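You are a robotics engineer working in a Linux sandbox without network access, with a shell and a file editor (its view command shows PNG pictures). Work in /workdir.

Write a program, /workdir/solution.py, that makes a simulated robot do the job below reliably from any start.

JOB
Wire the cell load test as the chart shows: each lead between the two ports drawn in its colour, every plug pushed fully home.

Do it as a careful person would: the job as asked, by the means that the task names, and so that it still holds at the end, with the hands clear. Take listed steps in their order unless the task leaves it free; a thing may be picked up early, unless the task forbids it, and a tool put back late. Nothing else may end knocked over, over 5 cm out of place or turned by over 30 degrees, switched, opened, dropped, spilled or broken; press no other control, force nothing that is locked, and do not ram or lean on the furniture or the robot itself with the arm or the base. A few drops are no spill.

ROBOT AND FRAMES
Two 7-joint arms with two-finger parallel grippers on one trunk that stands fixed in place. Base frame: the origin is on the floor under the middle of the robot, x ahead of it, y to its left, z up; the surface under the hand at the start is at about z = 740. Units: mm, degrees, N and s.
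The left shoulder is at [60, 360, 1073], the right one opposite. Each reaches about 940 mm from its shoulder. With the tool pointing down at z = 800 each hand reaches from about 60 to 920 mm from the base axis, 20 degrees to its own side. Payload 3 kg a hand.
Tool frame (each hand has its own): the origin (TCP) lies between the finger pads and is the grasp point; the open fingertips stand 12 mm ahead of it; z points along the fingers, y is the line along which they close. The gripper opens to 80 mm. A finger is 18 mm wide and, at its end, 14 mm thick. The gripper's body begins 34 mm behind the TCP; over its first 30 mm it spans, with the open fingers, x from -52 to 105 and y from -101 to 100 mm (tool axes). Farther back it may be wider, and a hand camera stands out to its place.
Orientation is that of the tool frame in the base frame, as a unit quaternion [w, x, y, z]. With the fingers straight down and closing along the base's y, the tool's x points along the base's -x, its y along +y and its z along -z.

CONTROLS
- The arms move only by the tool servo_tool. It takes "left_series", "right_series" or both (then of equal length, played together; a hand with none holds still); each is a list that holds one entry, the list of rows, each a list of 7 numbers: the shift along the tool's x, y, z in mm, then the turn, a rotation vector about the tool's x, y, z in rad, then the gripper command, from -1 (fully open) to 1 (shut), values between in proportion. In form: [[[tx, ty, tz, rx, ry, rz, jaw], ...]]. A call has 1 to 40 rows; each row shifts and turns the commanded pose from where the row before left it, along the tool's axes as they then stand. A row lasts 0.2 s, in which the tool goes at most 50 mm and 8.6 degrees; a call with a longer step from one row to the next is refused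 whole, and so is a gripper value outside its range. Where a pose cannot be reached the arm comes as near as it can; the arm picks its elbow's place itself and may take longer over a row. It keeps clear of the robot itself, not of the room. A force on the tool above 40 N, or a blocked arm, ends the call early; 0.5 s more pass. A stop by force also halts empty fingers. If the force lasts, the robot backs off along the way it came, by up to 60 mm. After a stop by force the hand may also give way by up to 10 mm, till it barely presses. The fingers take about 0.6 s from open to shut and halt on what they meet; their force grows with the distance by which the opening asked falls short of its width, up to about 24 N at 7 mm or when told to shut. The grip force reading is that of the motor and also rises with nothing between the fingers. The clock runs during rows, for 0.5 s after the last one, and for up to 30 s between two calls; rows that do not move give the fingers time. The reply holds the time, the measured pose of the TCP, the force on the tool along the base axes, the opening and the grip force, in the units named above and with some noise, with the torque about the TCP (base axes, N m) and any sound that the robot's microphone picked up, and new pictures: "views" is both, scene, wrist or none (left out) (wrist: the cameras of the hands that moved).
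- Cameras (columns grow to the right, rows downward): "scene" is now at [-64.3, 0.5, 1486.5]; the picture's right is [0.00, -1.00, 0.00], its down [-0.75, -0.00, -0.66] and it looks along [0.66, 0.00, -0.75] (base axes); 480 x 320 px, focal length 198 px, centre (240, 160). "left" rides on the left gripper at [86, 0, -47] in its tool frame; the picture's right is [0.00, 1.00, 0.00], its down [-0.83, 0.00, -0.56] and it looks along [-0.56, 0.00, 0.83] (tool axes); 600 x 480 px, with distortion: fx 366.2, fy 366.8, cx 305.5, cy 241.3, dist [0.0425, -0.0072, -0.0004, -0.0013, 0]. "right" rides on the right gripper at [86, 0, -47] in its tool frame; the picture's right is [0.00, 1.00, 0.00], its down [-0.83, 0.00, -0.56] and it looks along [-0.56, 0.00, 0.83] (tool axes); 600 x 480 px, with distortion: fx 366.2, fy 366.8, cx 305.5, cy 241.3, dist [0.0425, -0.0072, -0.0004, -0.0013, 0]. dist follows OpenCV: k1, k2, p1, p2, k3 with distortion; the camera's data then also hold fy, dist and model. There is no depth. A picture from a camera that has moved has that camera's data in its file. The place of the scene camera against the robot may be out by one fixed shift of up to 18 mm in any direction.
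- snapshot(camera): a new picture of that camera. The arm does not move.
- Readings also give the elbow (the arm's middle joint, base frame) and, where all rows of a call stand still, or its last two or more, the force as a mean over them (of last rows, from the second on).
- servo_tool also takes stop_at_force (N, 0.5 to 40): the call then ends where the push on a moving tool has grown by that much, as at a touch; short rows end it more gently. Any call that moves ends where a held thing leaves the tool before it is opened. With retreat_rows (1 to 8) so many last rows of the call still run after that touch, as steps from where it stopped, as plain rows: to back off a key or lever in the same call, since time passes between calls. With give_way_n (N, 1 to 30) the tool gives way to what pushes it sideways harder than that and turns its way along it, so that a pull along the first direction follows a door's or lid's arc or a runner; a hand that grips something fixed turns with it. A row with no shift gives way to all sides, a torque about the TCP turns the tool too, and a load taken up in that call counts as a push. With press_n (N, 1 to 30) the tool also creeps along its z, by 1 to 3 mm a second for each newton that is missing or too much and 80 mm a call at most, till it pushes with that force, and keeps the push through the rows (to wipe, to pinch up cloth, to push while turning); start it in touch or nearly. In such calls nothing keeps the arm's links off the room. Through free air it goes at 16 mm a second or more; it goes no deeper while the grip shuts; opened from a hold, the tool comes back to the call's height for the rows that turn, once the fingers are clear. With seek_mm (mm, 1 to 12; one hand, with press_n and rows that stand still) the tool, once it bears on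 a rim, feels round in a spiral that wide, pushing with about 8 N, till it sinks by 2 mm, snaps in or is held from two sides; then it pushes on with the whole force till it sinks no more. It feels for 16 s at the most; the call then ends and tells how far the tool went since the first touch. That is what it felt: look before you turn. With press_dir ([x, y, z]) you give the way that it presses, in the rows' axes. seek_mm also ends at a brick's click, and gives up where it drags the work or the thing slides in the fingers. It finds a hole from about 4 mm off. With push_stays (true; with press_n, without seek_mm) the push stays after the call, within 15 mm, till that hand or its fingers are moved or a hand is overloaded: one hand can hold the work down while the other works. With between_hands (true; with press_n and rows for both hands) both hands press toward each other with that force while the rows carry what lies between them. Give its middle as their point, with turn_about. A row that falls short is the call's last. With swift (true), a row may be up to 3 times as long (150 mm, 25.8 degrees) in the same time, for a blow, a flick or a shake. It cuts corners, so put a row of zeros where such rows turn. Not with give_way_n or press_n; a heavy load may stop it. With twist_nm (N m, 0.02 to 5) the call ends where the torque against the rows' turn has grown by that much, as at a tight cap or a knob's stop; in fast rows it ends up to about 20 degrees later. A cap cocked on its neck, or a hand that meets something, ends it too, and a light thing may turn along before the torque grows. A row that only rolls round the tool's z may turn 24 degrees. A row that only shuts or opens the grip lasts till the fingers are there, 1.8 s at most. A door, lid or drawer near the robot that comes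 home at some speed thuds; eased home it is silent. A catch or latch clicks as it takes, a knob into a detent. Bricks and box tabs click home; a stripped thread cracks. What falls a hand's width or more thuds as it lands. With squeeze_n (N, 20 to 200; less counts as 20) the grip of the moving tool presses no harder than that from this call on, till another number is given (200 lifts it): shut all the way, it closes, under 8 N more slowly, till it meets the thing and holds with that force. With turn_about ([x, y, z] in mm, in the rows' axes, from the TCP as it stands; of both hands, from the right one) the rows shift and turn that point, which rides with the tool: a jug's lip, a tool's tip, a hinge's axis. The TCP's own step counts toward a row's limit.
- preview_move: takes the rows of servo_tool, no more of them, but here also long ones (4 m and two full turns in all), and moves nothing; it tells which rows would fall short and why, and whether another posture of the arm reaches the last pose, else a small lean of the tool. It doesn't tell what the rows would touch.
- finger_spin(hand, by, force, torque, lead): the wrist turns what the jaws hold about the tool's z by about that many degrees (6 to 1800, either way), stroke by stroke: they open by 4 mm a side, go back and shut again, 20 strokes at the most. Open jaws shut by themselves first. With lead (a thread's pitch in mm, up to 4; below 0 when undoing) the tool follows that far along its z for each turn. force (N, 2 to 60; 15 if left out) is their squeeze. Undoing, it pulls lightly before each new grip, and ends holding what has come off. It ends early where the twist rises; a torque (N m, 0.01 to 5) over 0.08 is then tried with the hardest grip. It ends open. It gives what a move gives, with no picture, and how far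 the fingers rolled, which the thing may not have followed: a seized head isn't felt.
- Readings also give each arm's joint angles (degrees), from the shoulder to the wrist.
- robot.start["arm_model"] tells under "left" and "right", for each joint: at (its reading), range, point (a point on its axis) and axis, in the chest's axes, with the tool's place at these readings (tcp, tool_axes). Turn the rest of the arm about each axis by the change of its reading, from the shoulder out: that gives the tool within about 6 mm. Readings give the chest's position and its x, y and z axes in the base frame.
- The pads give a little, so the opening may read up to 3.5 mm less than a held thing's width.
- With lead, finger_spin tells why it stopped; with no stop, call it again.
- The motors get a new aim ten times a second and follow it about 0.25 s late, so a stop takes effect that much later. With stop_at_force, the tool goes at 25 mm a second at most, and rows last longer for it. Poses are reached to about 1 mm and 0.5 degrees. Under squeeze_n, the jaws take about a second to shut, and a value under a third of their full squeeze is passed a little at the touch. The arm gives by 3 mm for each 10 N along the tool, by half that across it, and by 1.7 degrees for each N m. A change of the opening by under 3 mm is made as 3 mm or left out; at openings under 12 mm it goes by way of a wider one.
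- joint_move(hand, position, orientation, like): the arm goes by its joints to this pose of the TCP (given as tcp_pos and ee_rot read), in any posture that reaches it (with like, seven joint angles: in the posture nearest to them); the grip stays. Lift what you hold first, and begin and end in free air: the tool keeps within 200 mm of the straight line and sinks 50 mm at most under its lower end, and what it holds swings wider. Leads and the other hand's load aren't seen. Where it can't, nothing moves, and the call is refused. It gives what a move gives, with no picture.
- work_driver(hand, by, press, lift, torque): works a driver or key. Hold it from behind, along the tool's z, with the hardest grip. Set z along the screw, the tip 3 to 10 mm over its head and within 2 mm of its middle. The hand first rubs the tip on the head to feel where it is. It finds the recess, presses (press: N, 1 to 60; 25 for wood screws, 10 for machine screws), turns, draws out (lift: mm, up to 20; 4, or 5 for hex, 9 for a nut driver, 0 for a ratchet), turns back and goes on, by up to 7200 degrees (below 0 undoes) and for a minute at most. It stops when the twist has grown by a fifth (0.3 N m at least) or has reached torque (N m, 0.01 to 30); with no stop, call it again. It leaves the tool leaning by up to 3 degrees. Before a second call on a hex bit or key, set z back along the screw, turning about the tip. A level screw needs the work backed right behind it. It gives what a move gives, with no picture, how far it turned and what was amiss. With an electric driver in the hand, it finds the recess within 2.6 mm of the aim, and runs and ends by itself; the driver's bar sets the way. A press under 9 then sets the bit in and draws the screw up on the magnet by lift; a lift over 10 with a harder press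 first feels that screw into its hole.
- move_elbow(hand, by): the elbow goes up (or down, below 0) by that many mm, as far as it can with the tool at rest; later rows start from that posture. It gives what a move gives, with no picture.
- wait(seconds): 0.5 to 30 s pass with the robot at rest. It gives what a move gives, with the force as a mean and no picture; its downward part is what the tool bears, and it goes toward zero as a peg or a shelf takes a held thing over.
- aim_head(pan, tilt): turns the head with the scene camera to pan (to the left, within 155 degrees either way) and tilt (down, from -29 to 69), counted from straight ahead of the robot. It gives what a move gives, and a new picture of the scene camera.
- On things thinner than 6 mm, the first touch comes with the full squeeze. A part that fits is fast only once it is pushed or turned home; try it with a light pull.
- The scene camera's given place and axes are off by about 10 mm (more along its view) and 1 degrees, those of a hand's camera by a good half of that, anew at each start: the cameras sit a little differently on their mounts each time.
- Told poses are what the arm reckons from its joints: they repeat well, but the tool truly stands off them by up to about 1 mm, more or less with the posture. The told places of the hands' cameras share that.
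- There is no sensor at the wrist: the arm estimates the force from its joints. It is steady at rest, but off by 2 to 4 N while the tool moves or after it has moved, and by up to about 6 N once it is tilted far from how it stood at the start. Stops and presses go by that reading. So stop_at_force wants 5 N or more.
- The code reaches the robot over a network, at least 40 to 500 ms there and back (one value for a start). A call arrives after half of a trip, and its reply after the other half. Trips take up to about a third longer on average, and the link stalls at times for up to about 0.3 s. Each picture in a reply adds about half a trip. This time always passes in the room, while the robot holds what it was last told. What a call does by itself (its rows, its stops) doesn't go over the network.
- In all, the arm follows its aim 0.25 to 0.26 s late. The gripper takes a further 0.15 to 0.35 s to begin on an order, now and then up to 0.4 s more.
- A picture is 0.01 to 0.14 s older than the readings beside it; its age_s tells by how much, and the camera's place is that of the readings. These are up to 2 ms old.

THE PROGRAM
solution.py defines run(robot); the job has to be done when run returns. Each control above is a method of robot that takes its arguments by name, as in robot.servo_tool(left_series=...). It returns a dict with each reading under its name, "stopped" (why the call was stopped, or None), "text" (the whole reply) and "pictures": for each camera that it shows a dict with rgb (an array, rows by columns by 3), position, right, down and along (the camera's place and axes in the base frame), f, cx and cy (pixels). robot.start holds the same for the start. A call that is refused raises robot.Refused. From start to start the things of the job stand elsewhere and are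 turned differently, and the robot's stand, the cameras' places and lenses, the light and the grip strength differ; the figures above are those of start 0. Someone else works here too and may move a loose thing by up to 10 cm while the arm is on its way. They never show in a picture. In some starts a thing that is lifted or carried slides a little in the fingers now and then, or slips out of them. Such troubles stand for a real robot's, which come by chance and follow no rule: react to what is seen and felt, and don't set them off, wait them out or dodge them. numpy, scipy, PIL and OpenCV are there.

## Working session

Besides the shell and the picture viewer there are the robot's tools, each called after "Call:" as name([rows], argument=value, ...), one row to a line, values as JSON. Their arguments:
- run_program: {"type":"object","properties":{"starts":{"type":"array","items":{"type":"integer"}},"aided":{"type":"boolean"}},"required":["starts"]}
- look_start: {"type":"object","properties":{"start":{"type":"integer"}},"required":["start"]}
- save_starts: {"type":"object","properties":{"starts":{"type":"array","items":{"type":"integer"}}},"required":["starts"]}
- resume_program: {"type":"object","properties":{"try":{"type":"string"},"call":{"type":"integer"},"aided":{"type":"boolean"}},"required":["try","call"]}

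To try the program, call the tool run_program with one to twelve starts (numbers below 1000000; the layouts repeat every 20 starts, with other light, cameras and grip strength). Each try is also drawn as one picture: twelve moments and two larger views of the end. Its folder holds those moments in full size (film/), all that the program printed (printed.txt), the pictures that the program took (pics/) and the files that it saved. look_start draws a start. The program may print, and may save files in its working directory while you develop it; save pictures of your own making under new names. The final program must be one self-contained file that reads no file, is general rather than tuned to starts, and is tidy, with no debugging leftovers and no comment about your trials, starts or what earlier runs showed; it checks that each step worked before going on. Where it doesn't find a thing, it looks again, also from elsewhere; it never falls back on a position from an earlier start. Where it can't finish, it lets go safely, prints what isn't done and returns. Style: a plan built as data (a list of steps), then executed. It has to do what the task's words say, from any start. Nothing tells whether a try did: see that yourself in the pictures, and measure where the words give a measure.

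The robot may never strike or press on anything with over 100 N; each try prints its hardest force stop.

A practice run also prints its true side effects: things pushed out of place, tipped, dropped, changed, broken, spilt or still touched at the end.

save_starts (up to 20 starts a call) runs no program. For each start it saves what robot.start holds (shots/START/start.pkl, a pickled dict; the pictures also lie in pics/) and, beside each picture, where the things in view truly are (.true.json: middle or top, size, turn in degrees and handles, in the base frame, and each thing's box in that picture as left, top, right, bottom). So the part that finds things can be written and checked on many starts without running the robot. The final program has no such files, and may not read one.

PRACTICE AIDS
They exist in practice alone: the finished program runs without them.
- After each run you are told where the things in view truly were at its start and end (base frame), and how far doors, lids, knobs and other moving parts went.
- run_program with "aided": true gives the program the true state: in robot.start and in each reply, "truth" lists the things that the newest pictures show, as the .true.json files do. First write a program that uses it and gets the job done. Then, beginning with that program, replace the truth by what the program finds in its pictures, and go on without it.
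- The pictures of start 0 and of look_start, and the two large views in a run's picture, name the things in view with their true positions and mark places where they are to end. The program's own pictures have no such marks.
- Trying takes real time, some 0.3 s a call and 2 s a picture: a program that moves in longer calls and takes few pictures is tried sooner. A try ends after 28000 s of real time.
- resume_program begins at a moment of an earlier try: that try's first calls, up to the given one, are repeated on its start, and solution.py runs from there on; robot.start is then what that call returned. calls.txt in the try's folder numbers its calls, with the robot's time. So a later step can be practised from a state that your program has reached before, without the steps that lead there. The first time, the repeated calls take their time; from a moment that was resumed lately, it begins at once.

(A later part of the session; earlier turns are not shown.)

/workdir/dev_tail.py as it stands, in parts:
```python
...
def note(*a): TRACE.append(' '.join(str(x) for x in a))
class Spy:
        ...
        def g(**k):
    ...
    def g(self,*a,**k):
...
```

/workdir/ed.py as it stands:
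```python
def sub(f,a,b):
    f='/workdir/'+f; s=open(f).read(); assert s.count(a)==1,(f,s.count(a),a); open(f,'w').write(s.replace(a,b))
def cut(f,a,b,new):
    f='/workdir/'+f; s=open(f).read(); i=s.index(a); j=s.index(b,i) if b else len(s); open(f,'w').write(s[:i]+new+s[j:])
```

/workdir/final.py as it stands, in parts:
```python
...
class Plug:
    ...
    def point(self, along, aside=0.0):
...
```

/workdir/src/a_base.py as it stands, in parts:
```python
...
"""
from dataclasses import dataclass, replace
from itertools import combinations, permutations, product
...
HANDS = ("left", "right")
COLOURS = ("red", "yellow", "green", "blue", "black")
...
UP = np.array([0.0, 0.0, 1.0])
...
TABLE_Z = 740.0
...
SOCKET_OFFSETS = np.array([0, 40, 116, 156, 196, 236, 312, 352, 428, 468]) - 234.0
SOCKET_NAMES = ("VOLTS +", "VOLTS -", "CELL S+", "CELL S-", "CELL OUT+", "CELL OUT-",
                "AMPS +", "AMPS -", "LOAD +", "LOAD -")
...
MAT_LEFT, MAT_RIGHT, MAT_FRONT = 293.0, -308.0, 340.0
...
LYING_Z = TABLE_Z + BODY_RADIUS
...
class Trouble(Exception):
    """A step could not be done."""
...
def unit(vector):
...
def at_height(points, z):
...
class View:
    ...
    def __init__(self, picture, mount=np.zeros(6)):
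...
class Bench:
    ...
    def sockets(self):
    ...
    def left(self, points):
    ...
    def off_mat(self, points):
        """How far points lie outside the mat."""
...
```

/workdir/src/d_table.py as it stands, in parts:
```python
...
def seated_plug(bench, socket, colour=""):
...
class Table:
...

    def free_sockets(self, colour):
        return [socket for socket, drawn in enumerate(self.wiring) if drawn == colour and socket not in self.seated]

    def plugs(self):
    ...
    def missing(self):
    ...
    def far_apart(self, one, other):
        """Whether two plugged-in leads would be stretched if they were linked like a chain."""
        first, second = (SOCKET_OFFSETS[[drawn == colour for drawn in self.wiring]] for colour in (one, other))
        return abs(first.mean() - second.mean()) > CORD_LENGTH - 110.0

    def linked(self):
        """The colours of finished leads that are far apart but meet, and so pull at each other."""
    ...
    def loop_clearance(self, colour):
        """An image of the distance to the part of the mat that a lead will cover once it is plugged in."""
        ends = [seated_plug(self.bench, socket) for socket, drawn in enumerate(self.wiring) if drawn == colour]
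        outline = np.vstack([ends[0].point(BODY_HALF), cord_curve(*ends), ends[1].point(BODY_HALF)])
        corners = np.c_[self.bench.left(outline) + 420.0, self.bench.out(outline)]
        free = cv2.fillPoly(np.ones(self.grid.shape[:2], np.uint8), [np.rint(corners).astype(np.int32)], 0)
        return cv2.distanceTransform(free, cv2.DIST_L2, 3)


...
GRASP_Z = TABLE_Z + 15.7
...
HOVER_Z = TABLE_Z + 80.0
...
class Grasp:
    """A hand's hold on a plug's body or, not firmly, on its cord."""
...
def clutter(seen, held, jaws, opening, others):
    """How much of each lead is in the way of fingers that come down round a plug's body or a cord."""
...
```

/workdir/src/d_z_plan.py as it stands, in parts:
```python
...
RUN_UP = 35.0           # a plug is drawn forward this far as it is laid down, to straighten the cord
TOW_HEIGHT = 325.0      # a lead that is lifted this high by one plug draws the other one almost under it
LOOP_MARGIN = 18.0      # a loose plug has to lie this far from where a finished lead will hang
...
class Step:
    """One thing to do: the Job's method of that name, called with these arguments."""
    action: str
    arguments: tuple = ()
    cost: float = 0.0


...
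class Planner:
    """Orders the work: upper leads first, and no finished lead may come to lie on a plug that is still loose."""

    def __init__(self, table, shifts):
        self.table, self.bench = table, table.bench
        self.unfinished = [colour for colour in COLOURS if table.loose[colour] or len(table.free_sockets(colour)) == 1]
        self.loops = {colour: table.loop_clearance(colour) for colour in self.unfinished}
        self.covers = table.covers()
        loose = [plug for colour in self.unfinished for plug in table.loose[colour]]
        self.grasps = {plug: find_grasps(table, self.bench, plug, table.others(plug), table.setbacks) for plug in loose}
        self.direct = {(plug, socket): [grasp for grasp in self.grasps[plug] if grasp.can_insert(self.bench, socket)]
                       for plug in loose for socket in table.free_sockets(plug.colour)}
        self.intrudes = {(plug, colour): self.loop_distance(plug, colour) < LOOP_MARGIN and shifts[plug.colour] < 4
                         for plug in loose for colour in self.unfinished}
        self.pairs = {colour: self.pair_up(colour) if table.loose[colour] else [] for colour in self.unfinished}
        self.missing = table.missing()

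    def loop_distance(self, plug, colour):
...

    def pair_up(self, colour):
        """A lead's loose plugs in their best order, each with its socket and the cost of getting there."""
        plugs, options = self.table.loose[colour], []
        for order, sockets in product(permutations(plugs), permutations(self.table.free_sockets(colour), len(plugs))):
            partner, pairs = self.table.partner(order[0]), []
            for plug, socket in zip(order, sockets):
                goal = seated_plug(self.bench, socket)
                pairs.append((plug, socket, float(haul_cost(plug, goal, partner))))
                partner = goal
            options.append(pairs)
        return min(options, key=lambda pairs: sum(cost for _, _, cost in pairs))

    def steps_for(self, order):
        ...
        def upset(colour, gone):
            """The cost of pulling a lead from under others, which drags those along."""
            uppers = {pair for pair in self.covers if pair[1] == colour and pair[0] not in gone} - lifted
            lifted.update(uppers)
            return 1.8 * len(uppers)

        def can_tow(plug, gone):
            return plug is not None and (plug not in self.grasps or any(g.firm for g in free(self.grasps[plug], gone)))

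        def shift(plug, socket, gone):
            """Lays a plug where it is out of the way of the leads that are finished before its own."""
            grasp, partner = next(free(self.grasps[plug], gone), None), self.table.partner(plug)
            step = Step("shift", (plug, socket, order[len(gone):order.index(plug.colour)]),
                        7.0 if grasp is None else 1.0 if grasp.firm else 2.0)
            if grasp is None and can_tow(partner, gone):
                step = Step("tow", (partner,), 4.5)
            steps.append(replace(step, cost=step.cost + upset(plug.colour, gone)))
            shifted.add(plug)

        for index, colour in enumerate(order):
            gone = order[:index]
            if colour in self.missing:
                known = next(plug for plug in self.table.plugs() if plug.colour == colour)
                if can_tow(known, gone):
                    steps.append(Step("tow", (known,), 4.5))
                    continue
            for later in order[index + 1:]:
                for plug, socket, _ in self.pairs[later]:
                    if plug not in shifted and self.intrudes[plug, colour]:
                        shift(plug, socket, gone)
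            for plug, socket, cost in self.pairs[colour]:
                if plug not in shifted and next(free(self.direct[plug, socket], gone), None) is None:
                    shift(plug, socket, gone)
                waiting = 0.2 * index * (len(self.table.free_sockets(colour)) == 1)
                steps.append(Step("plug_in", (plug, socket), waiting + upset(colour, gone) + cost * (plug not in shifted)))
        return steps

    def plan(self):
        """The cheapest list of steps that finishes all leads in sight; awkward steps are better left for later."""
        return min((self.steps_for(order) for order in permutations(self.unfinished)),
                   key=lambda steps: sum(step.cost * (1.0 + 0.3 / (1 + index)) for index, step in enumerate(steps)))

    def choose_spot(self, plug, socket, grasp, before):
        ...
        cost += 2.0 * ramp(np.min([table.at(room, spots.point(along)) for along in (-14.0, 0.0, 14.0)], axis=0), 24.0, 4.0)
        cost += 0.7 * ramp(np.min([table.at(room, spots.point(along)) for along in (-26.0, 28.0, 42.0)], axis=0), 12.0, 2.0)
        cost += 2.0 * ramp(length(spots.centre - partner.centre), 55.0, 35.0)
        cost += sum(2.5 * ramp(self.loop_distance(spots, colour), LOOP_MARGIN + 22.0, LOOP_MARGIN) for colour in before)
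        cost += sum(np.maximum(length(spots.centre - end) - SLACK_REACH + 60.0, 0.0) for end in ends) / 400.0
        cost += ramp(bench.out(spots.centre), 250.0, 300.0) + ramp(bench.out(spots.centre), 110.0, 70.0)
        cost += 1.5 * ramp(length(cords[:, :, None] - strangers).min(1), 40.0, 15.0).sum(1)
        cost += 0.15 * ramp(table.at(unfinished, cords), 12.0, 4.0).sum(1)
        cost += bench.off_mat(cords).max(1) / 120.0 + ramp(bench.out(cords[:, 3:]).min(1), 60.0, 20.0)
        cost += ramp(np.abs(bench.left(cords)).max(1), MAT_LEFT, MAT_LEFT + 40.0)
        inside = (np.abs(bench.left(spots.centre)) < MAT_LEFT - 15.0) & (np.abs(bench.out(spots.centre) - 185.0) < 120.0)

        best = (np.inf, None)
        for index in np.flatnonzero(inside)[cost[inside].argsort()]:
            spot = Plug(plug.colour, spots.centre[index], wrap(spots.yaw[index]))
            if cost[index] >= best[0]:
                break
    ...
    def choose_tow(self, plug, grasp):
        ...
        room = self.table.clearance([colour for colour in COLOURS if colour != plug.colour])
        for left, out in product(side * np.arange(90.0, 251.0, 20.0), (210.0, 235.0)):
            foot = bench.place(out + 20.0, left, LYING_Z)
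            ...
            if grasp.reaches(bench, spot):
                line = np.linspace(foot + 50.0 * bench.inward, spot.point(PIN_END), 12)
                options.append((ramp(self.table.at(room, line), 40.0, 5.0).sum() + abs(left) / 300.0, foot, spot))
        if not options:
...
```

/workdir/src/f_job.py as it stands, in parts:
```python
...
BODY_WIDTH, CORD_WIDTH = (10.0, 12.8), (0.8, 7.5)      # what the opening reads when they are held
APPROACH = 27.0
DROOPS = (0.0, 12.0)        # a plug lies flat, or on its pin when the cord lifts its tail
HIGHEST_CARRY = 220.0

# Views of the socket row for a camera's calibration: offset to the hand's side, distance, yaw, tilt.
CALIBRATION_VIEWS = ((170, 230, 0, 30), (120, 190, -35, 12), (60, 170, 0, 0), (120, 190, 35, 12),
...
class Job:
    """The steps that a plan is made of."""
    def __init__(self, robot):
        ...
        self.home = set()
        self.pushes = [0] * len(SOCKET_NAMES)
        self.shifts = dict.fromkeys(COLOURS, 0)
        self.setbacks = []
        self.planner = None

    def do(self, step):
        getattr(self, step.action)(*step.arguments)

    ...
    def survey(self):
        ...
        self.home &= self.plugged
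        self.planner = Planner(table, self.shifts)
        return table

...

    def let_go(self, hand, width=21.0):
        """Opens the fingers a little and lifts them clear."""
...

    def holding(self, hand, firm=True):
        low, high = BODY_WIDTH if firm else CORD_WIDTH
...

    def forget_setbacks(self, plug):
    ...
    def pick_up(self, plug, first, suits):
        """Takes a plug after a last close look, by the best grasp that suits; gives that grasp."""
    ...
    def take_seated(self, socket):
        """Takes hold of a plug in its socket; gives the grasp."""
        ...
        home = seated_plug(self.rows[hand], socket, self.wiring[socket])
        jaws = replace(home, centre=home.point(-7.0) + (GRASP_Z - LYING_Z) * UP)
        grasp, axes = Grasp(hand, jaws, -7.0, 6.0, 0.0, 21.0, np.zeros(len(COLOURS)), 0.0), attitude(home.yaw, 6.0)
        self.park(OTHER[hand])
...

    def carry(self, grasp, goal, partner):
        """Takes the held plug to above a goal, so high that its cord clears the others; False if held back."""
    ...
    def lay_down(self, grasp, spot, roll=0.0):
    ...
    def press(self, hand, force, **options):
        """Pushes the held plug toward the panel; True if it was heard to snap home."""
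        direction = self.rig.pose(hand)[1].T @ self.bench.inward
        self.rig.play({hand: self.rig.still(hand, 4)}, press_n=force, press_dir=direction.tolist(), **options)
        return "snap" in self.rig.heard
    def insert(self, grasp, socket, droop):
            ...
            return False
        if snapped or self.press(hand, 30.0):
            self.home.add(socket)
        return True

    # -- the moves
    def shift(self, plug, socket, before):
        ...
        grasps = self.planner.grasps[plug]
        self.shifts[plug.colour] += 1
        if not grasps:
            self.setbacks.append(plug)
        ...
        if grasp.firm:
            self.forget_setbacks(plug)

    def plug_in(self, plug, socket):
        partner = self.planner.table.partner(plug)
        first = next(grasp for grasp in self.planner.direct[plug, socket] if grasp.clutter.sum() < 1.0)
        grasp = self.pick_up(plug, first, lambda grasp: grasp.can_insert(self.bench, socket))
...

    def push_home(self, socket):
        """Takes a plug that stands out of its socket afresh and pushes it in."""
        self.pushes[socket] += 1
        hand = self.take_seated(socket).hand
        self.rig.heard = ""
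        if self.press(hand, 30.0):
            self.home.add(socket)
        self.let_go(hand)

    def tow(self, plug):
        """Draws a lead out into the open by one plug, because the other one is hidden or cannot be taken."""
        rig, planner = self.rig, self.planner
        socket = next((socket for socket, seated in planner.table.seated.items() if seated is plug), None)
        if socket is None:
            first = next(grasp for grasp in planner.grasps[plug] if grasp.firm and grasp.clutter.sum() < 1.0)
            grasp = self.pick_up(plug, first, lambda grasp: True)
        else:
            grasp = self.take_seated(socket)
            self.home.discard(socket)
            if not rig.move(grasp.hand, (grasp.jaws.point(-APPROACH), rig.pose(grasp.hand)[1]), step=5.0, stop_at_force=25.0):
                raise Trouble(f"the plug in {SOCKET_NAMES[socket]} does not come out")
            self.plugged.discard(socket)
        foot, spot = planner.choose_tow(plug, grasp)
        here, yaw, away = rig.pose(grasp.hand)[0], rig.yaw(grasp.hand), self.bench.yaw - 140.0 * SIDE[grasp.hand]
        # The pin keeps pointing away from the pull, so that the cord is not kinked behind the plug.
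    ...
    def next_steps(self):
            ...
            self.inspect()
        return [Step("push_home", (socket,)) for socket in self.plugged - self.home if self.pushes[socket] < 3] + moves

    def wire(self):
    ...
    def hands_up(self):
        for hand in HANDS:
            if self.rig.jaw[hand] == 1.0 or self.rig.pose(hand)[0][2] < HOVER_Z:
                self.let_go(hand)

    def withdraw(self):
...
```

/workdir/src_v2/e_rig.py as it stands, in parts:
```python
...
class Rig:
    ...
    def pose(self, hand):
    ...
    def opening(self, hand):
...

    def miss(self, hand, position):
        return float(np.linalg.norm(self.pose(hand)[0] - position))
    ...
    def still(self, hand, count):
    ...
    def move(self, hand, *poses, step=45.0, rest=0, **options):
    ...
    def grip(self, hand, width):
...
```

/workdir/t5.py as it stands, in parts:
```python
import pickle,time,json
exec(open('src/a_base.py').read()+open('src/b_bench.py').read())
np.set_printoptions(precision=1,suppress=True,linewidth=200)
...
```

View /workdir/view/m.png

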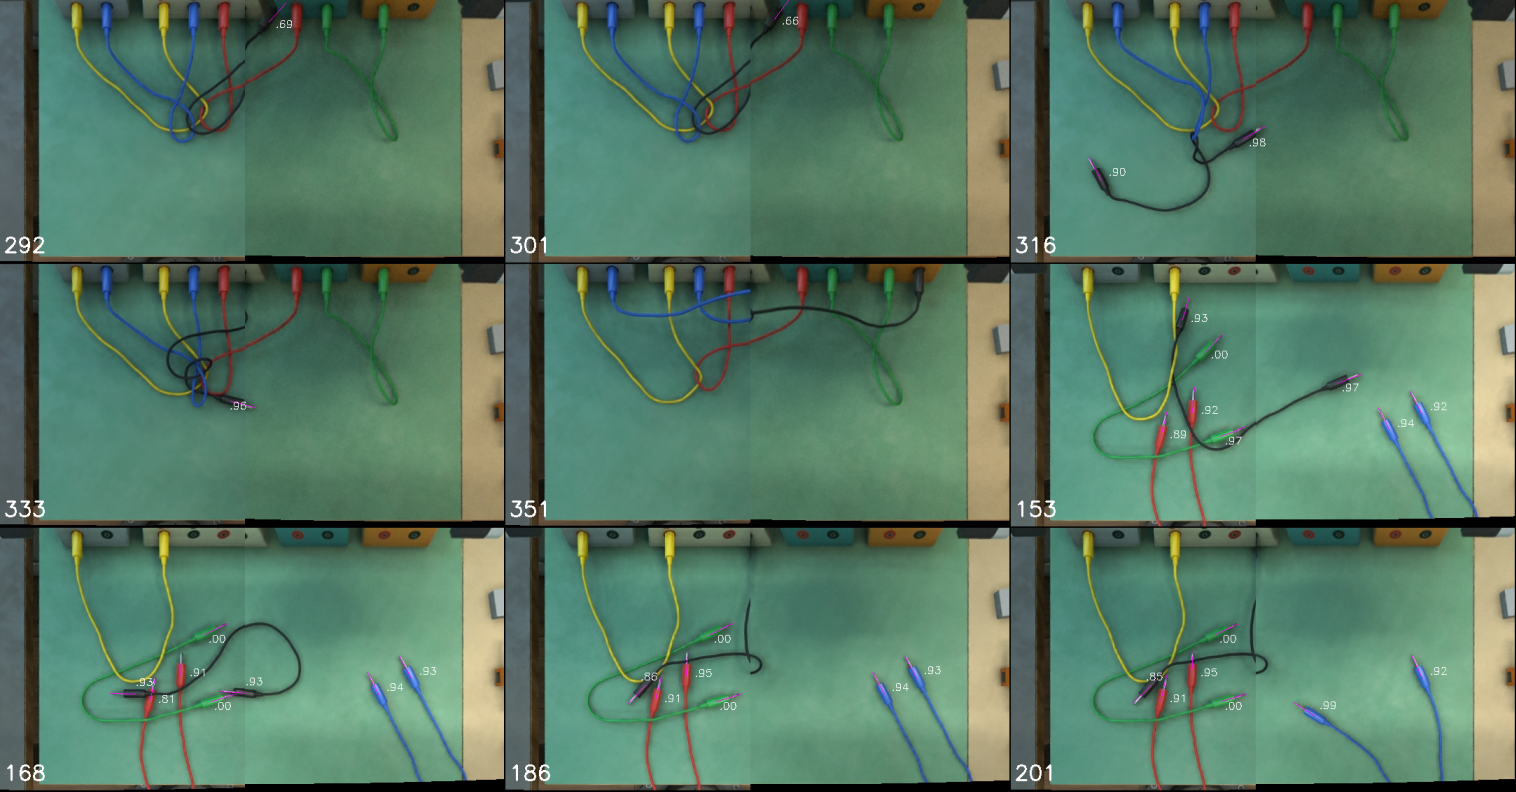

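```bash
cd /workdir && python3 - <<'E'
from ed import *
sub('src/a_base.py','from dataclasses','from collections import Counter\nfrom dataclasses')
f='src/d_z_plan.py'
sub(f,'TOW_HEIGHT = 325.0      # a lead that is lifted this high by one plug draws the other one almost under it','TOW_HEIGHT = 440.0      # a lead that is lifted this high by one plug hangs free')
sub(f,'''    arguments: tuple = ()
    cost''','''    arguments: tuple = ()
    colour: str = ""
    cost''')
sub(f,'def __init__(self, table, shifts):\n        self.table, self.bench = table, table.bench','def __init__(self, table, tried):\n        self.table, self.bench, self.tried = table, table.bench, tried')
sub(f,'''        self.intrudes = {(plug, colour): self.loop_distance(plug, colour) < LOOP_MARGIN and shifts[plug.colour] < 4
                         for plug in loose for colour in self.unfinished}
''','''        self.intrudes = {(plug, colour) for plug in loose for colour in self.unfinished
                         if self.loop_distance(plug, colour) < LOOP_MARGIN and tried["shift", plug.colour] < 4}
''')
sub(f,'self.intrudes[plug, colour]:','(plug, colour) in self.intrudes:')
sub(f,'''        self.missing = table.missing()
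''','''        threaded = {lower for upper, lower in self.covers if upper not in self.unfinished and table.far_apart(upper, lower)
                    and len(table.loose[lower]) == 2 and not tried["tow", lower]}
        self.to_tow = threaded.union(table.missing())
''')
sub(f,'''            uppers = {pair for pair in self.covers if pair[1] == colour and pair[0] not in gone} - lifted
''','''            uppers = {(upper, colour) for upper in order[len(gone):]} & self.covers - lifted
''')
sub(f,'''            return plug is not None and (plug not in self.grasps or any(g.firm for g in free(self.grasps[plug], gone)))
''','''            return plug not in self.grasps or any(grasp.firm for grasp in free(self.grasps[plug], gone))
''')
sub(f,'''order.index(plug.colour)]),
                        7.0''','''order.index(plug.colour)]), plug.colour,
                        7.0''')
sub(f,'''            if grasp is None and can_tow(partner, gone):
                step = Step("tow", (partner,), 4.5)''','''            if grasp is None and partner and can_tow(partner, gone):
                step = Step("tow", (partner,), plug.colour, 4.5)''')
cut(f,'            if colour in self.missing','            for later in','''            handles = [plug for plug in self.table.plugs() if plug.colour == colour in self.to_tow and can_tow(plug, gone)]
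            if handles:
                handle = min(handles, key=lambda plug: abs(self.bench.left(plug.centre) - self.side(colour) * MAT_LEFT))
                steps.append(Step("tow", (handle,), colour, 4.5 if colour in self.table.missing() else 0.0))
                continue
''')
sub(f,'''Step("plug_in", (plug, socket), waiting + upset(colour, gone) + cost * (plug not in shifted)))''','''Step("plug_in", (plug, socket), colour,
                                  waiting + upset(colour, gone) + cost * (plug not in shifted)))''')
sub(f,'''        return min((self.steps_for''','''        for colour in sorted(self.table.linked(), key=lambda colour: (self.tried["unlink", colour], self.side(colour))):
            if self.tried["unlink", colour] < 2:
                return [Step("unlink", self.table.sockets(colour)[::int(-self.side(colour))], colour)]
        return min((self.steps_for''')
sub(f,'''    def pair_up(self''','''    def side(self, colour):
        """1 for a lead that belongs on the left of the bench, -1 for one on the right."""
        return -np.sign(SOCKET_OFFSETS[list(self.table.sockets(colour))].mean())

    def pair_up(self''')
sub(f,'bench.off_mat(cords).max(1) / 120.0','bench.off_mat(cords).max(1) / 80.0')
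sub(f,'side * np.arange(90.0, 251.0, 20.0)','side * np.arange(90.0, 211.0, 20.0)')
sub(f,'.sum() + abs(left) / 300.0, foot','.sum() - abs(left) / 100.0, foot')
f='src/d_table.py'
sub(f,'''    def free_sockets(self, colour):
        return [socket for socket, drawn in enumerate(self.wiring) if drawn == colour and socket not in self.seated]
''','''    def sockets(self, colour):
        return tuple(socket for socket, drawn in enumerate(self.wiring) if drawn == colour)

    def free_sockets(self, colour):
        return [socket for socket in self.sockets(colour) if socket not in self.seated]
''')
sub(f,'for socket, drawn in enumerate(self.wiring) if drawn == colour]\n        outline','for socket in self.sockets(colour)]\n        outline')
sub(f,'''        first, second = (SOCKET_OFFSETS[[drawn == colour for drawn in self.wiring]] for colour in (one, other))
        return abs(first.mean() - second.mean()) >''','''        first, second = (SOCKET_OFFSETS[list(self.sockets(colour))].mean() for colour in (one, other))
        return abs(first - second) >''')
f='src/e_rig.py'
sub(f,'''    def miss(self''','''    def force(self, hand):
        return np.array(self.reply[f"{hand}_contact_force"], float)

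    def miss(self''')
f='src/f_job.py'
sub(f,'''        self.pushes = [0] * len(SOCKET_NAMES)
        self.shifts = dict.fromkeys(COLOURS, 0)
''','''        self.tried = Counter()
''')
sub(f,'''        getattr(self, step.action)''','''        self.tried[step.action, step.colour] += 1
        getattr(self, step.action)''')
sub(f,'Planner(table, self.shifts)','Planner(table, self.tried)')
sub(f,'        self.shifts[plug.colour] += 1\n','')
sub(f,'HIGHEST_CARRY = 220.0\n','HIGHEST_CARRY = 220.0\nCLEAR_Z = TABLE_Z + 170.0\n')
cut(f,'    def let_go(','    def holding','''    def let_go(self, hand):
        """Opens the fingers a little and lifts them clear; a cord that has caught one of them is given slack."""
        rig = self.rig
        for width in (21.0, 24.0, 30.0, 40.0, 50.0, 60.0, 70.0):
            rig.grip(hand, width)
            here, axes = rig.pose(hand)
            if rig.move(hand, (at_height(here, max(here[2], CLEAR_Z)), axes), step=15.0, stop_at_force=8.0):
                return
            rig.move(hand, (rig.pose(hand)[0] + 25.0 * unit(rig.force(hand) - 0.1 * UP), axes), step=10.0, stop_at_force=15.0)

''')
sub(f,'''        jaws = replace(home, centre=home.point(-7.0) + (GRASP_Z - LYING_Z) * UP)
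        grasp, axes = Grasp(hand, jaws, -7.0, 6.0,''','''        along = (-7.0, -12.0, -3.0)[self.tried["take", socket] % 3]
        self.tried["take", socket] += 1
        jaws = replace(home, centre=home.point(along) + (GRASP_Z - LYING_Z) * UP)
        grasp, axes = Grasp(hand, jaws, along, 6.0,''')
sub(f,'''    def carry(self''','''    def pull_out(self, socket):
        """Unplugs a plug and keeps hold of it; gives the grasp."""
        grasp = self.take_seated(socket)
        self.home.discard(socket)
        free = grasp.jaws.point(-APPROACH), self.rig.pose(grasp.hand)[1]
        if not self.rig.move(grasp.hand, free, step=5.0, stop_at_force=25.0) or not self.holding(grasp.hand):
            raise Trouble(f"the plug in {SOCKET_NAMES[socket]} does not come out")
        self.plugged.discard(socket)
        return grasp

    def carry(self''')
sub(f,'self.rig.still(hand, 4)}, press_n','self.rig.still(hand, 4 if options else 10)}, press_n')
sub(f,'''        if snapped or self.press(hand, 30.0):
            self.home.add(socket)
        return True
''','''        if not snapped:
            self.press(hand, 30.0)
        return True
''')
sub(f,'''        self.forget_setbacks(plug)
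        self.let_go(grasp.hand)
''','''        self.forget_setbacks(plug)
        self.let_go(grasp.hand)
        if "snap" in self.rig.heard and "pop" not in self.rig.heard:
            self.home.add(socket)
''')
cut(f,'    def push_home','        foot, spot = planner','''    def push_home(self, socket):
        """Takes a plug that may stand out of its socket afresh and pushes it in."""
        hand = self.take_seated(socket).hand
        self.rig.heard, start = "", self.rig.pose(hand)[0]
        if self.press(hand, 30.0) or self.rig.miss(hand, start) < 2.0:
            self.home.add(socket)
        self.let_go(hand)

    def unlink(self, inner, outer):
        """Frees a finished lead from another one's loop: unplugs one end and draws it through by the other."""
        grasp, home = self.pull_out(inner), seated_plug(self.bench, inner)
        self.lay_down(grasp, replace(home, centre=at_height(home.point(-60.0), LYING_Z)))
        self.tow(self.planner.table.seated[outer])

    def tow(self, plug):
        """Draws a lead out into the open by one plug, when its other one is hidden, hemmed in or under a loop."""
        rig, planner = self.rig, self.planner
        socket = next((socket for socket, seated in planner.table.seated.items() if seated is plug), None)
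        if socket is None:
            first = next(grasp for grasp in planner.grasps[plug] if grasp.firm and grasp.clutter.sum() < 1.0)
            grasp = self.pick_up(plug, first, lambda grasp: True)
        else:
            grasp = self.pull_out(socket)
''')
sub(f,'''        return [Step("push_home", (socket,)) for socket in self.plugged - self.home if self.pushes[socket] < 3] + moves
''','''        doubtful = [Step("push_home", (socket,), self.wiring[socket]) for socket in self.plugged - self.home]
        return [step for step in doubtful if self.tried[step.action, step.colour] < 4] + moves
''')
sub(f,'''        for hand in HANDS:
            if self.rig.jaw[hand] == 1.0 or self.rig.pose(hand)[0][2] < HOVER_Z:
                self.let_go(hand)
''','''        """Sets down whatever is held and lifts the hands clear."""
        for hand in HANDS:
            (here, axes), shut = self.rig.pose(hand), self.rig.jaw[hand] == 1.0
            if shut and self.rig.opening(hand) > CORD_WIDTH[0] and here[2] > HOVER_Z - 30.0:
                self.rig.move(hand, (at_height(here, GRASP_Z + 5.0), axes), step=10.0, stop_at_force=8.0)
            if shut or here[2] < HOVER_Z - 10.0:
                self.let_go(hand)
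''')
E
grep -n "" runs/017_start11/calls.txt | sed -n '1,2p;153,156p;233,237p' | cut -c1-80
cat > x4.py <<'E'

def snag(job):
    job.rig.jaw['right']=1.0; job.let_go('right'); note('after',job.rig.pose('right')[0],job.rig.force('right'))
Job.snag=snag
PLAN=[Step('restore'),Step('snag'),Step('wire')]
E
python3 res.py 017_start11 68 x4.py
```

```text
1:1 2.1 s servo_tool
2:2 2.6 s snapshot
153:153 475.6 s snapshot
154:154 476.3 s snapshot
155:155 477.9 s servo_tool
156:156 479.3 s servo_tool
233:233 719.0 s snapshot
234:234 722.3 s servo_tool
235:235 724.5 s servo_tool
236:236 726.9 s servo_tool
237:237 728.3 s servo_tool
```

```bash
cd /workdir && wc -l src/*.py && cat mk.sh && cat x4.py && cat res.py && cat tr.sh
```

```text
  192 src/a_base.py
   96 src/b_bench.py
  193 src/c_see.py
  246 src/d_table.py
  194 src/d_z_plan.py
   99 src/e_rig.py
  389 src/f_job.py
 1409 total
cd /workdir; cat src/*.py > final.py; cat final.py dev_tail.py "$@" > solution.py; python3 -c "import solution" && rm -rf __pycache__

def snag(job):
    job.rig.jaw['right']=1.0; job.let_go('right'); note('after',job.rig.pose('right')[0],job.rig.force('right'))
Job.snag=snag
PLAN=[Step('restore'),Step('snag'),Step('wire')]
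import sys,pickle,os,numpy as np
run,n=sys.argv[1],int(sys.argv[2])
L=pickle.load(open(f'/workdir/runs/{run}/log.pkl','rb'))
e=[e for e in L if e['tag']=='table' and e['n']<=n][-1]
ls=lambda a:[float(x) for x in a]
open('res_tail.py','w').write(f'''
def restore(job):
    job.bench=Bench(np.array({ls(e['bench'][0])}),{e['bench'][1]})
    job.rows={{h:Bench(np.array(m),y) for h,(m,y) in { {h:(ls(m),y) for h,(m,y) in e['rows'].items()} }.items()}}
    job.rig.mount={{h:np.array(m) for h,m in { {h:ls(m) for h,m in e['mount'].items()} }.items()}}
    job.wiring=('yellow','blue','yellow','blue','red','black','red','green','green','black')
    job.plugged=set({sorted(e['plugged'])}); job.home=set(job.plugged)
Job.restore=restore
PLAN=[Step('restore'),Step('wire')]
''')
os.system('sh mk.sh res_tail.py '+' '.join(sys.argv[3:]))
# compact trace
grep -v "stands_\|plan\|held a\|# \|mount\|locate_b\|calibrate\|study_ch\|carried.*True\|press.*True\|^  File\|^    [a-z^~].*(\|^ *[~^]" runs/$1/trace.txt | tr '\n' ' ' | sed 's/\[/\n[/g; s/  */ /g; s/along //g; s/tilt //g; s/open //g; s/clutter /c/g; s/moved /m/g; s/\.0 / /g;s/grasp //g' | cut -c1-${2:-190}
```

```bash
cd /workdir && cat src/f_job.py
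```

```text
# ---------------------------------------------------------------- doing the job

MOST_MOVES = 60
BODY_WIDTH, CORD_WIDTH = (10.0, 12.8), (0.8, 7.5)      # what the opening reads when they are held
APPROACH = 27.0
DROOPS = (0.0, 12.0)        # a plug lies flat, or on its pin when the cord lifts its tail
HIGHEST_CARRY = 220.0
CLEAR_Z = TABLE_Z + 170.0

# Views of the socket row for a camera's calibration: offset to the hand's side, distance, yaw, tilt.
CALIBRATION_VIEWS = ((170, 230, 0, 30), (120, 190, -35, 12), (60, 170, 0, 0), (120, 190, 35, 12),
                     (40, 220, 0, 30), (170, 160, 0, 5), (100, 190, -20, 30), (100, 190, 20, 0))
# Views of the mat: the point looked at (out, to the hand's side), distance, tilt.
SURVEY_VIEWS = ((140, 135, 360, -20), (210, 190, 330, -30), (90, 140, 280, -8))


def nearest_hand(point):
    return min(HANDS, key=lambda hand: stretch(hand, point, FINGERS_DOWN))


class Job:
    """The steps that a plan is made of."""

    def __init__(self, robot):
        self.rig = Rig(robot)
        self.bench = None
        self.rows = {}
        self.wiring = None
        self.plugged = set()
        self.home = set()
        self.tried = Counter()
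        self.setbacks = []
        self.planner = None

    def do(self, step):
        self.tried[step.action, step.colour] += 1
        getattr(self, step.action)(*step.arguments)

    # -- getting ready

    def locate_bench(self):
        rig, best = self.rig, (None, 0.0)
        for x, y in ((500.0, -35.0), (560.0, -120.0), (540.0, 60.0), (450.0, -35.0)):
            rig.move_both({hand: [(np.array([x, y + 165.0 * SIDE[hand], 1060.0]), attitude())] for hand in HANDS}, rest=1)
            best = max([best] + [find_bench(rig.look(hand)) for hand in HANDS], key=lambda found: found[1])
            if best[1] > 6.5:
                break
        if best[1] < 4.5:
            raise Trouble("the instruments were not found")
        self.bench = best[0]

    def park(self, hand):
        place = np.array([420.0, 430.0 * SIDE[hand], 1050.0])
        if self.rig.miss(hand, place) > 10.0:
            self.rig.move(hand, (place, attitude()))

    def calibrate(self, hand):
        """Measures the camera's mount, and the socket row as this hand will meet it."""
        self.park(OTHER[hand])
        pictures = []
        for shift in (0.0, 45.0):
            for left, distance, yaw, tilt in CALIBRATION_VIEWS:
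                target = self.bench.place(0.0, SIDE[hand] * (left + shift), SOCKET_Z)
                self.rig.move(hand, camera_pose(target, distance, self.bench.yaw + yaw, tilt), rest=1)
                pictures.append(self.rig.look(hand).picture)
            try:
                self.rig.mount[hand], self.rows[hand], misfit = fit_mount(pictures, self.bench)
            except Trouble:
                continue
            if misfit < 0.7:
                self.bench = self.rows[hand]
                self.park(hand)
                return
        raise Trouble(f"the {hand} camera could not be calibrated")

    def study_chart(self):
        """Reads the chart until two views agree."""
        readings = []
        for hand, distance, left in product(HANDS, (400.0, 360.0), (0.0, 30.0)):
            self.park(OTHER[hand])
            target = self.bench.place(-190.0, SIDE[hand] * left, 900.0)
            self.rig.move(hand, camera_pose(target, distance, self.bench.yaw, 35.0), rest=1)
            reading = read_chart(self.rig.look(hand))
            if reading is not None and reading in readings:
                self.wiring = reading
                self.park(hand)
                return
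            readings.append(reading)
        raise Trouble("the chart could not be read")

    # -- looking at the leads

    def survey(self):
        """Looks at the mat with both hands, and again from elsewhere while a plug is missing."""
        scenes = []
        for out, left, distance, tilt in SURVEY_VIEWS:
            for hand in sorted(HANDS, key=lambda hand: self.rig.pose(hand)[0][2]):
                target = self.bench.place(out, SIDE[hand] * left, TABLE_Z)
                self.rig.set_opening(hand, 80.0)
                self.rig.move(hand, camera_pose(target, distance, self.bench.yaw, tilt), rest=1)
            scenes += [Scene(self.rig.look(hand), self.bench) for hand in HANDS]
            table = Table(scenes, self.bench, self.wiring, self.plugged, self.setbacks)
            if not table.missing():
                break
        self.plugged = set(table.seated)
        self.home &= self.plugged
        self.planner = Planner(table, self.tried)
        return table

    def inspect(self):
        """Looks closely at the plugs in their sockets; notes those that are not fully home."""
        for hand, pair in product(HANDS, range(0, len(SOCKET_NAMES), 2)):
            sockets = {pair, pair + 1} & self.plugged
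            middle = self.rows[hand].sockets[pair:pair + 2].mean(0) - 20.0 * self.bench.inward
            if sockets and hand == nearest_hand(middle):
                self.park(OTHER[hand])
                self.rig.move(hand, camera_pose(middle, 160.0, self.bench.yaw, 0.0), rest=1)
                scene = Scene(self.rig.look(hand), self.bench)
                for socket in sockets:
                    gap = scene.stands_out(seated_plug(self.rows[hand], socket, self.wiring[socket]))
                    if gap is not None:
                        (self.home.add if gap < 2.2 else self.home.discard)(socket)

    # -- handling a plug

    def reach_down(self, hand, position, axes):
        """Lowers the open fingers onto a place, feeling for anything in the way."""
        rig, above = self.rig, (position + 30.0 * UP, axes)
        rig.move(hand, above, step=25.0, rest=1)
        if rig.miss(hand, above[0]) > 3.0 or rig.turn_miss(hand, axes) > 3.0:
            raise Trouble("the hand does not get there")
        if not rig.move(hand, (position, axes), step=5.0, rest=1, stop_at_force=8.0) or rig.miss(hand, position) > 2.0:
            raise Trouble("something is in the way of the fingers")

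    def let_go(self, hand):
        """Opens the fingers a little and lifts them clear; a cord that has caught one of them is given slack."""
        rig = self.rig
        for width in (21.0, 24.0, 30.0, 40.0, 50.0, 60.0, 70.0):
            rig.grip(hand, width)
            here, axes = rig.pose(hand)
            if rig.move(hand, (at_height(here, max(here[2], CLEAR_Z)), axes), step=15.0, stop_at_force=8.0):
                return
            rig.move(hand, (rig.pose(hand)[0] + 25.0 * unit(rig.force(hand) - 0.1 * UP), axes), step=10.0, stop_at_force=15.0)

    def holding(self, hand, firm=True):
        low, high = BODY_WIDTH if firm else CORD_WIDTH
        return low < self.rig.opening(hand) < high

    def forget_setbacks(self, plug):
        self.setbacks = [failed for failed in self.setbacks if failed.colour != plug.colour]

    def pick_up(self, plug, first, suits):
        """Takes a plug after a last close look, by the best grasp that suits; gives that grasp."""
        rig, hand = self.rig, first.hand
        self.park(OTHER[hand])
        rig.set_opening(hand, first.opening)
        over = first.jaws if first.firm else replace(plug, centre=plug.point(-30.0), yaw=first.jaws.yaw)
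        rig.move(hand, (at_height(over.centre, HOVER_Z), attitude(over.yaw, first.tilt, first.roll)), rest=1)
        scene = Scene(rig.look(hand), self.bench)
        found = scene.locate(plug)
        if found is None:
            self.setbacks.append(plug)
            raise Trouble(f"the {plug.colour} plug is not where it was seen")
        grasps = find_grasps(scene, self.bench, found, self.planner.table.others(plug), self.setbacks)
        grasp = next((grasp for grasp in grasps + [first] if grasp.hand == hand and grasp.firm == first.firm
                      and grasp.clutter.sum() < 1.3 and suits(grasp)), first)
        self.setbacks.append(grasp.jaws)
        if grasp is first and length(found.centre - plug.centre) > 4.0:
            raise Trouble(f"no room for the fingers at the {plug.colour} plug")
        rig.set_opening(hand, grasp.opening)
        axes = attitude(grasp.jaws.yaw, grasp.tilt, grasp.roll)
        self.reach_down(hand, grasp.jaws.centre, axes)
        rig.grip(hand, 0.0)
        if not self.holding(hand, grasp.firm):
            raise Trouble(f"the fingers did not close on the {plug.colour} lead alone")
        back = hooked_length(scene, found)
        if back:
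            rig.move(hand, (grasp.jaws.point(-back) + 3.0 * UP, axes), step=10.0, stop_at_force=9.0)
        return grasp

    def take_seated(self, socket):
        """Takes hold of a plug in its socket; gives the grasp."""
        hand = nearest_hand(self.bench.sockets[socket])
        home = seated_plug(self.rows[hand], socket, self.wiring[socket])
        along = (-7.0, -12.0, -3.0)[self.tried["take", socket] % 3]
        self.tried["take", socket] += 1
        jaws = replace(home, centre=home.point(along) + (GRASP_Z - LYING_Z) * UP)
        grasp, axes = Grasp(hand, jaws, along, 6.0, 0.0, 21.0, np.zeros(len(COLOURS)), 0.0), attitude(home.yaw, 6.0)
        self.park(OTHER[hand])
        self.rig.set_opening(hand, grasp.opening)
        self.rig.move(hand, (at_height(jaws.centre, HOVER_Z + 20.0), axes))
        self.reach_down(hand, jaws.centre, axes)
        self.rig.grip(hand, 0.0)
        if not self.holding(hand):
            raise Trouble(f"no hold on the plug in {SOCKET_NAMES[socket]}")
        return grasp

    def pull_out(self, socket):
        """Unplugs a plug and keeps hold of it; gives the grasp."""
        grasp = self.take_seated(socket)
        self.home.discard(socket)
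        free = grasp.jaws.point(-APPROACH), self.rig.pose(grasp.hand)[1]
        if not self.rig.move(grasp.hand, free, step=5.0, stop_at_force=25.0) or not self.holding(grasp.hand):
            raise Trouble(f"the plug in {SOCKET_NAMES[socket]} does not come out")
        self.plugged.discard(socket)
        return grasp

    def carry(self, grasp, goal, partner):
        """Takes the held plug to above a goal, so high that its cord clears the others; False if held back."""
        rig, hand = self.rig, grasp.hand
        here, there, yaw = rig.pose(hand)[0], grasp.place(goal), rig.yaw(hand)
        path = [(at_height(here, max(here[2], HOVER_Z - 15.0)), yaw)]
        highest = np.clip(0.9 * length(there - here), 80.0, HIGHEST_CARRY)
        for part in (0.08, 0.3, 0.5, 0.7, 0.88):
            place = here + part * (there - here)
            span = length((place - partner.centre)[:2]) if partner else 0.0
            height = np.clip(np.sqrt(max(SLACK_REACH ** 2 - span ** 2, 0.0)), 80.0, highest)
            path.append((at_height(place, TABLE_Z + height), yaw + part * (goal.yaw - yaw)))
        path += [(at_height(there, HOVER_Z - 5.0), goal.yaw), (there + 12.0 * UP, goal.yaw)]
        done = rig.move(hand, *[(place, attitude(yaw, grasp.tilt)) for place, yaw in path], step=30.0, stop_at_force=9.0)
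        if not self.holding(hand, grasp.firm):
            raise Trouble(f"the {grasp.jaws.colour} plug slipped out")
        return done and rig.miss(hand, path[-1][0]) < 4.0

    def lay_down(self, grasp, spot, roll=0.0):
        place, axes = grasp.place(spot), attitude(spot.yaw, grasp.tilt, roll)
        self.rig.move(grasp.hand, (place + 14.0 * UP, axes), (place + 0.5 * UP, axes), step=5.0, rest=1, stop_at_force=8.0)
        self.let_go(grasp.hand)

    def haul(self, grasp, goal, partner):
        """Carries the held plug to a goal, or else back to where it lay."""
        if not self.carry(grasp, goal, partner):
            start = replace(grasp.jaws, centre=at_height(grasp.jaws.point(-grasp.along), LYING_Z))
            self.carry(grasp, start, partner)
            self.lay_down(grasp, start, grasp.roll)
            self.setbacks.append(grasp.jaws)
            raise Trouble(f"the {start.colour} lead was held back")

    def put_away(self, grasp, spot, partner):
        self.haul(grasp, replace(spot, centre=spot.point(-RUN_UP) + 4.0 * UP), partner)
        self.lay_down(grasp, spot)

    def press(self, hand, force, **options):
        """Pushes the held plug toward the panel; True if it was heard to snap home."""
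        direction = self.rig.pose(hand)[1].T @ self.bench.inward
        self.rig.play({hand: self.rig.still(hand, 4 if options else 10)}, press_n=force, press_dir=direction.tolist(), **options)
        return "snap" in self.rig.heard

    def insert(self, grasp, socket, droop):
        """Pushes the held plug into a socket, allowing for a pin that droops by this angle; False if it misses."""
        rig, hand = self.rig, grasp.hand
        home = seated_plug(self.rows[hand], socket)
        axes, pivot = attitude(home.yaw, grasp.tilt + droop), home.point(BODY_HALF - 3.0)
        place = pivot + axes @ attitude(home.yaw, grasp.tilt).T @ (grasp.place(home) - pivot)
        before = place - APPROACH * self.bench.inward
        rig.move(hand, (before, axes), step=6.0, rest=1, stop_at_force=9.0)
        rig.heard = ""
        rig.move(hand, (place, axes), step=4.0, stop_at_force=12.0)
        snapped = "snap" in rig.heard or self.press(hand, 24.0, seek_mm=5.0)
        if not snapped and (place - rig.pose(hand)[0]) @ self.bench.inward > 9.0:
            rig.move(hand, (rig.pose(hand)[0] - 15.0 * self.bench.inward, axes), step=6.0)
            if not self.holding(hand):
                raise Trouble(f"the {grasp.jaws.colour} plug slipped out")
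            return False
        if not snapped:
            self.press(hand, 30.0)
        return True

    # -- the moves

    def shift(self, plug, socket, before):
        """Lays a plug elsewhere on the mat."""
        grasps = self.planner.grasps[plug]
        if not grasps:
            self.setbacks.append(plug)
            raise Trouble(f"the {plug.colour} plug is out of reach")
        first = next((grasp for grasp in grasps if grasp.clutter.sum() < 1.0), grasps[0])
        spot = self.planner.choose_spot(plug, socket, first, before)
        grasp = self.pick_up(plug, first, lambda grasp: grasp.reaches(self.bench, spot))
        self.put_away(grasp, spot, self.planner.table.partner(plug))
        if grasp.firm:
            self.forget_setbacks(plug)

    def plug_in(self, plug, socket):
        partner = self.planner.table.partner(plug)
        first = next(grasp for grasp in self.planner.direct[plug, socket] if grasp.clutter.sum() < 1.0)
        grasp = self.pick_up(plug, first, lambda grasp: grasp.can_insert(self.bench, socket))
        home = seated_plug(self.rows[grasp.hand], socket)
        self.haul(grasp, replace(home, centre=home.point(-APPROACH)), partner)
        if not any(self.insert(grasp, socket, droop) for droop in DROOPS):
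            self.put_away(grasp, self.planner.choose_spot(plug, socket, grasp, ()), partner)
            raise Trouble(f"the {plug.colour} plug did not find {SOCKET_NAMES[socket]}")
        self.plugged.add(socket)
        self.forget_setbacks(plug)
        self.let_go(grasp.hand)
        if "snap" in self.rig.heard and "pop" not in self.rig.heard:
            self.home.add(socket)

    def push_home(self, socket):
        """Takes a plug that may stand out of its socket afresh and pushes it in."""
        hand = self.take_seated(socket).hand
        self.rig.heard, start = "", self.rig.pose(hand)[0]
        if self.press(hand, 30.0) or self.rig.miss(hand, start) < 2.0:
            self.home.add(socket)
        self.let_go(hand)

    def unlink(self, inner, outer):
        """Frees a finished lead from another one's loop: unplugs one end and draws it through by the other."""
        grasp, home = self.pull_out(inner), seated_plug(self.bench, inner)
        self.lay_down(grasp, replace(home, centre=at_height(home.point(-60.0), LYING_Z)))
        self.tow(self.planner.table.seated[outer])

    def tow(self, plug):
        """Draws a lead out into the open by one plug, when its other one is hidden, hemmed in or under a loop."""
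        rig, planner = self.rig, self.planner
        socket = next((socket for socket, seated in planner.table.seated.items() if seated is plug), None)
        if socket is None:
            first = next(grasp for grasp in planner.grasps[plug] if grasp.firm and grasp.clutter.sum() < 1.0)
            grasp = self.pick_up(plug, first, lambda grasp: True)
        else:
            grasp = self.pull_out(socket)
        foot, spot = planner.choose_tow(plug, grasp)
        here, yaw, away = rig.pose(grasp.hand)[0], rig.yaw(grasp.hand), self.bench.yaw - 140.0 * SIDE[grasp.hand]
        # The pin keeps pointing away from the pull, so that the cord is not kinked behind the plug.
        path = [(at_height(here + part * (foot - here), TABLE_Z + height), attitude(yaw + part * (away - yaw), tilt))
                for part, height, tilt in ((0.0, 80.0, grasp.tilt), (0.5, 110.0, grasp.tilt), (1.0, 140.0, 15.0),
                                           (1.0, TOW_HEIGHT, 45.0))]
        rig.move(grasp.hand, *path, step=30.0, stop_at_force=12.0)
        self.forget_setbacks(plug)
        above = grasp.place(spot) + 50.0 * UP, attitude(spot.yaw, grasp.tilt)
        if not rig.move(grasp.hand, above, step=30.0, stop_at_force=9.0):
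            spot = replace(spot, centre=at_height(rig.pose(grasp.hand)[0], LYING_Z), yaw=rig.yaw(grasp.hand))
        self.lay_down(grasp, spot)

    # -- the whole

    def next_steps(self):
        """The plan for what is left to do, from a fresh look."""
        self.survey()
        moves = self.planner.plan()
        if not moves:
            self.inspect()
        doubtful = [Step("push_home", (socket,), self.wiring[socket]) for socket in self.plugged - self.home]
        return [step for step in doubtful if self.tried[step.action, step.colour] < 4] + moves

    def wire(self):
        """Does the first step of the plan and plans anew, since every move shifts other leads a little."""
        for _ in range(MOST_MOVES):
            steps = self.next_steps()
            if not steps:
                return
            try:
                self.do(steps[0])
            except Trouble as trouble:
                print(f"Trying again: {trouble}.")
                self.hands_up()
        raise Trouble("too many moves were needed")

    def hands_up(self):
        """Sets down whatever is held and lifts the hands clear."""
        for hand in HANDS:
            (here, axes), shut = self.rig.pose(hand), self.rig.jaw[hand] == 1.0
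            if shut and self.rig.opening(hand) > CORD_WIDTH[0] and here[2] > HOVER_Z - 30.0:
                self.rig.move(hand, (at_height(here, GRASP_Z + 5.0), axes), step=10.0, stop_at_force=8.0)
            if shut or here[2] < HOVER_Z - 10.0:
                self.let_go(hand)

    def withdraw(self):
        self.hands_up()
        for hand in sorted(HANDS, key=lambda hand: self.rig.pose(hand)[0][2]):
            self.park(hand)


PLAN = [Step("locate_bench"), Step("calibrate", ("right",)), Step("calibrate", ("left",)),
        Step("study_chart"), Step("wire")]


def run(robot):
    job = Job(robot)
    try:
        for step in PLAN:
            job.do(step)
    except (Trouble, robot.Refused) as trouble:
        print(f"Stopped: {trouble}.")
    job.withdraw()
    undone = [name for socket, name in enumerate(SOCKET_NAMES) if socket not in job.home]
    print(f"Not done: {', '.join(undone)}." if undone else "All ten plugs are home as the chart shows.")
```

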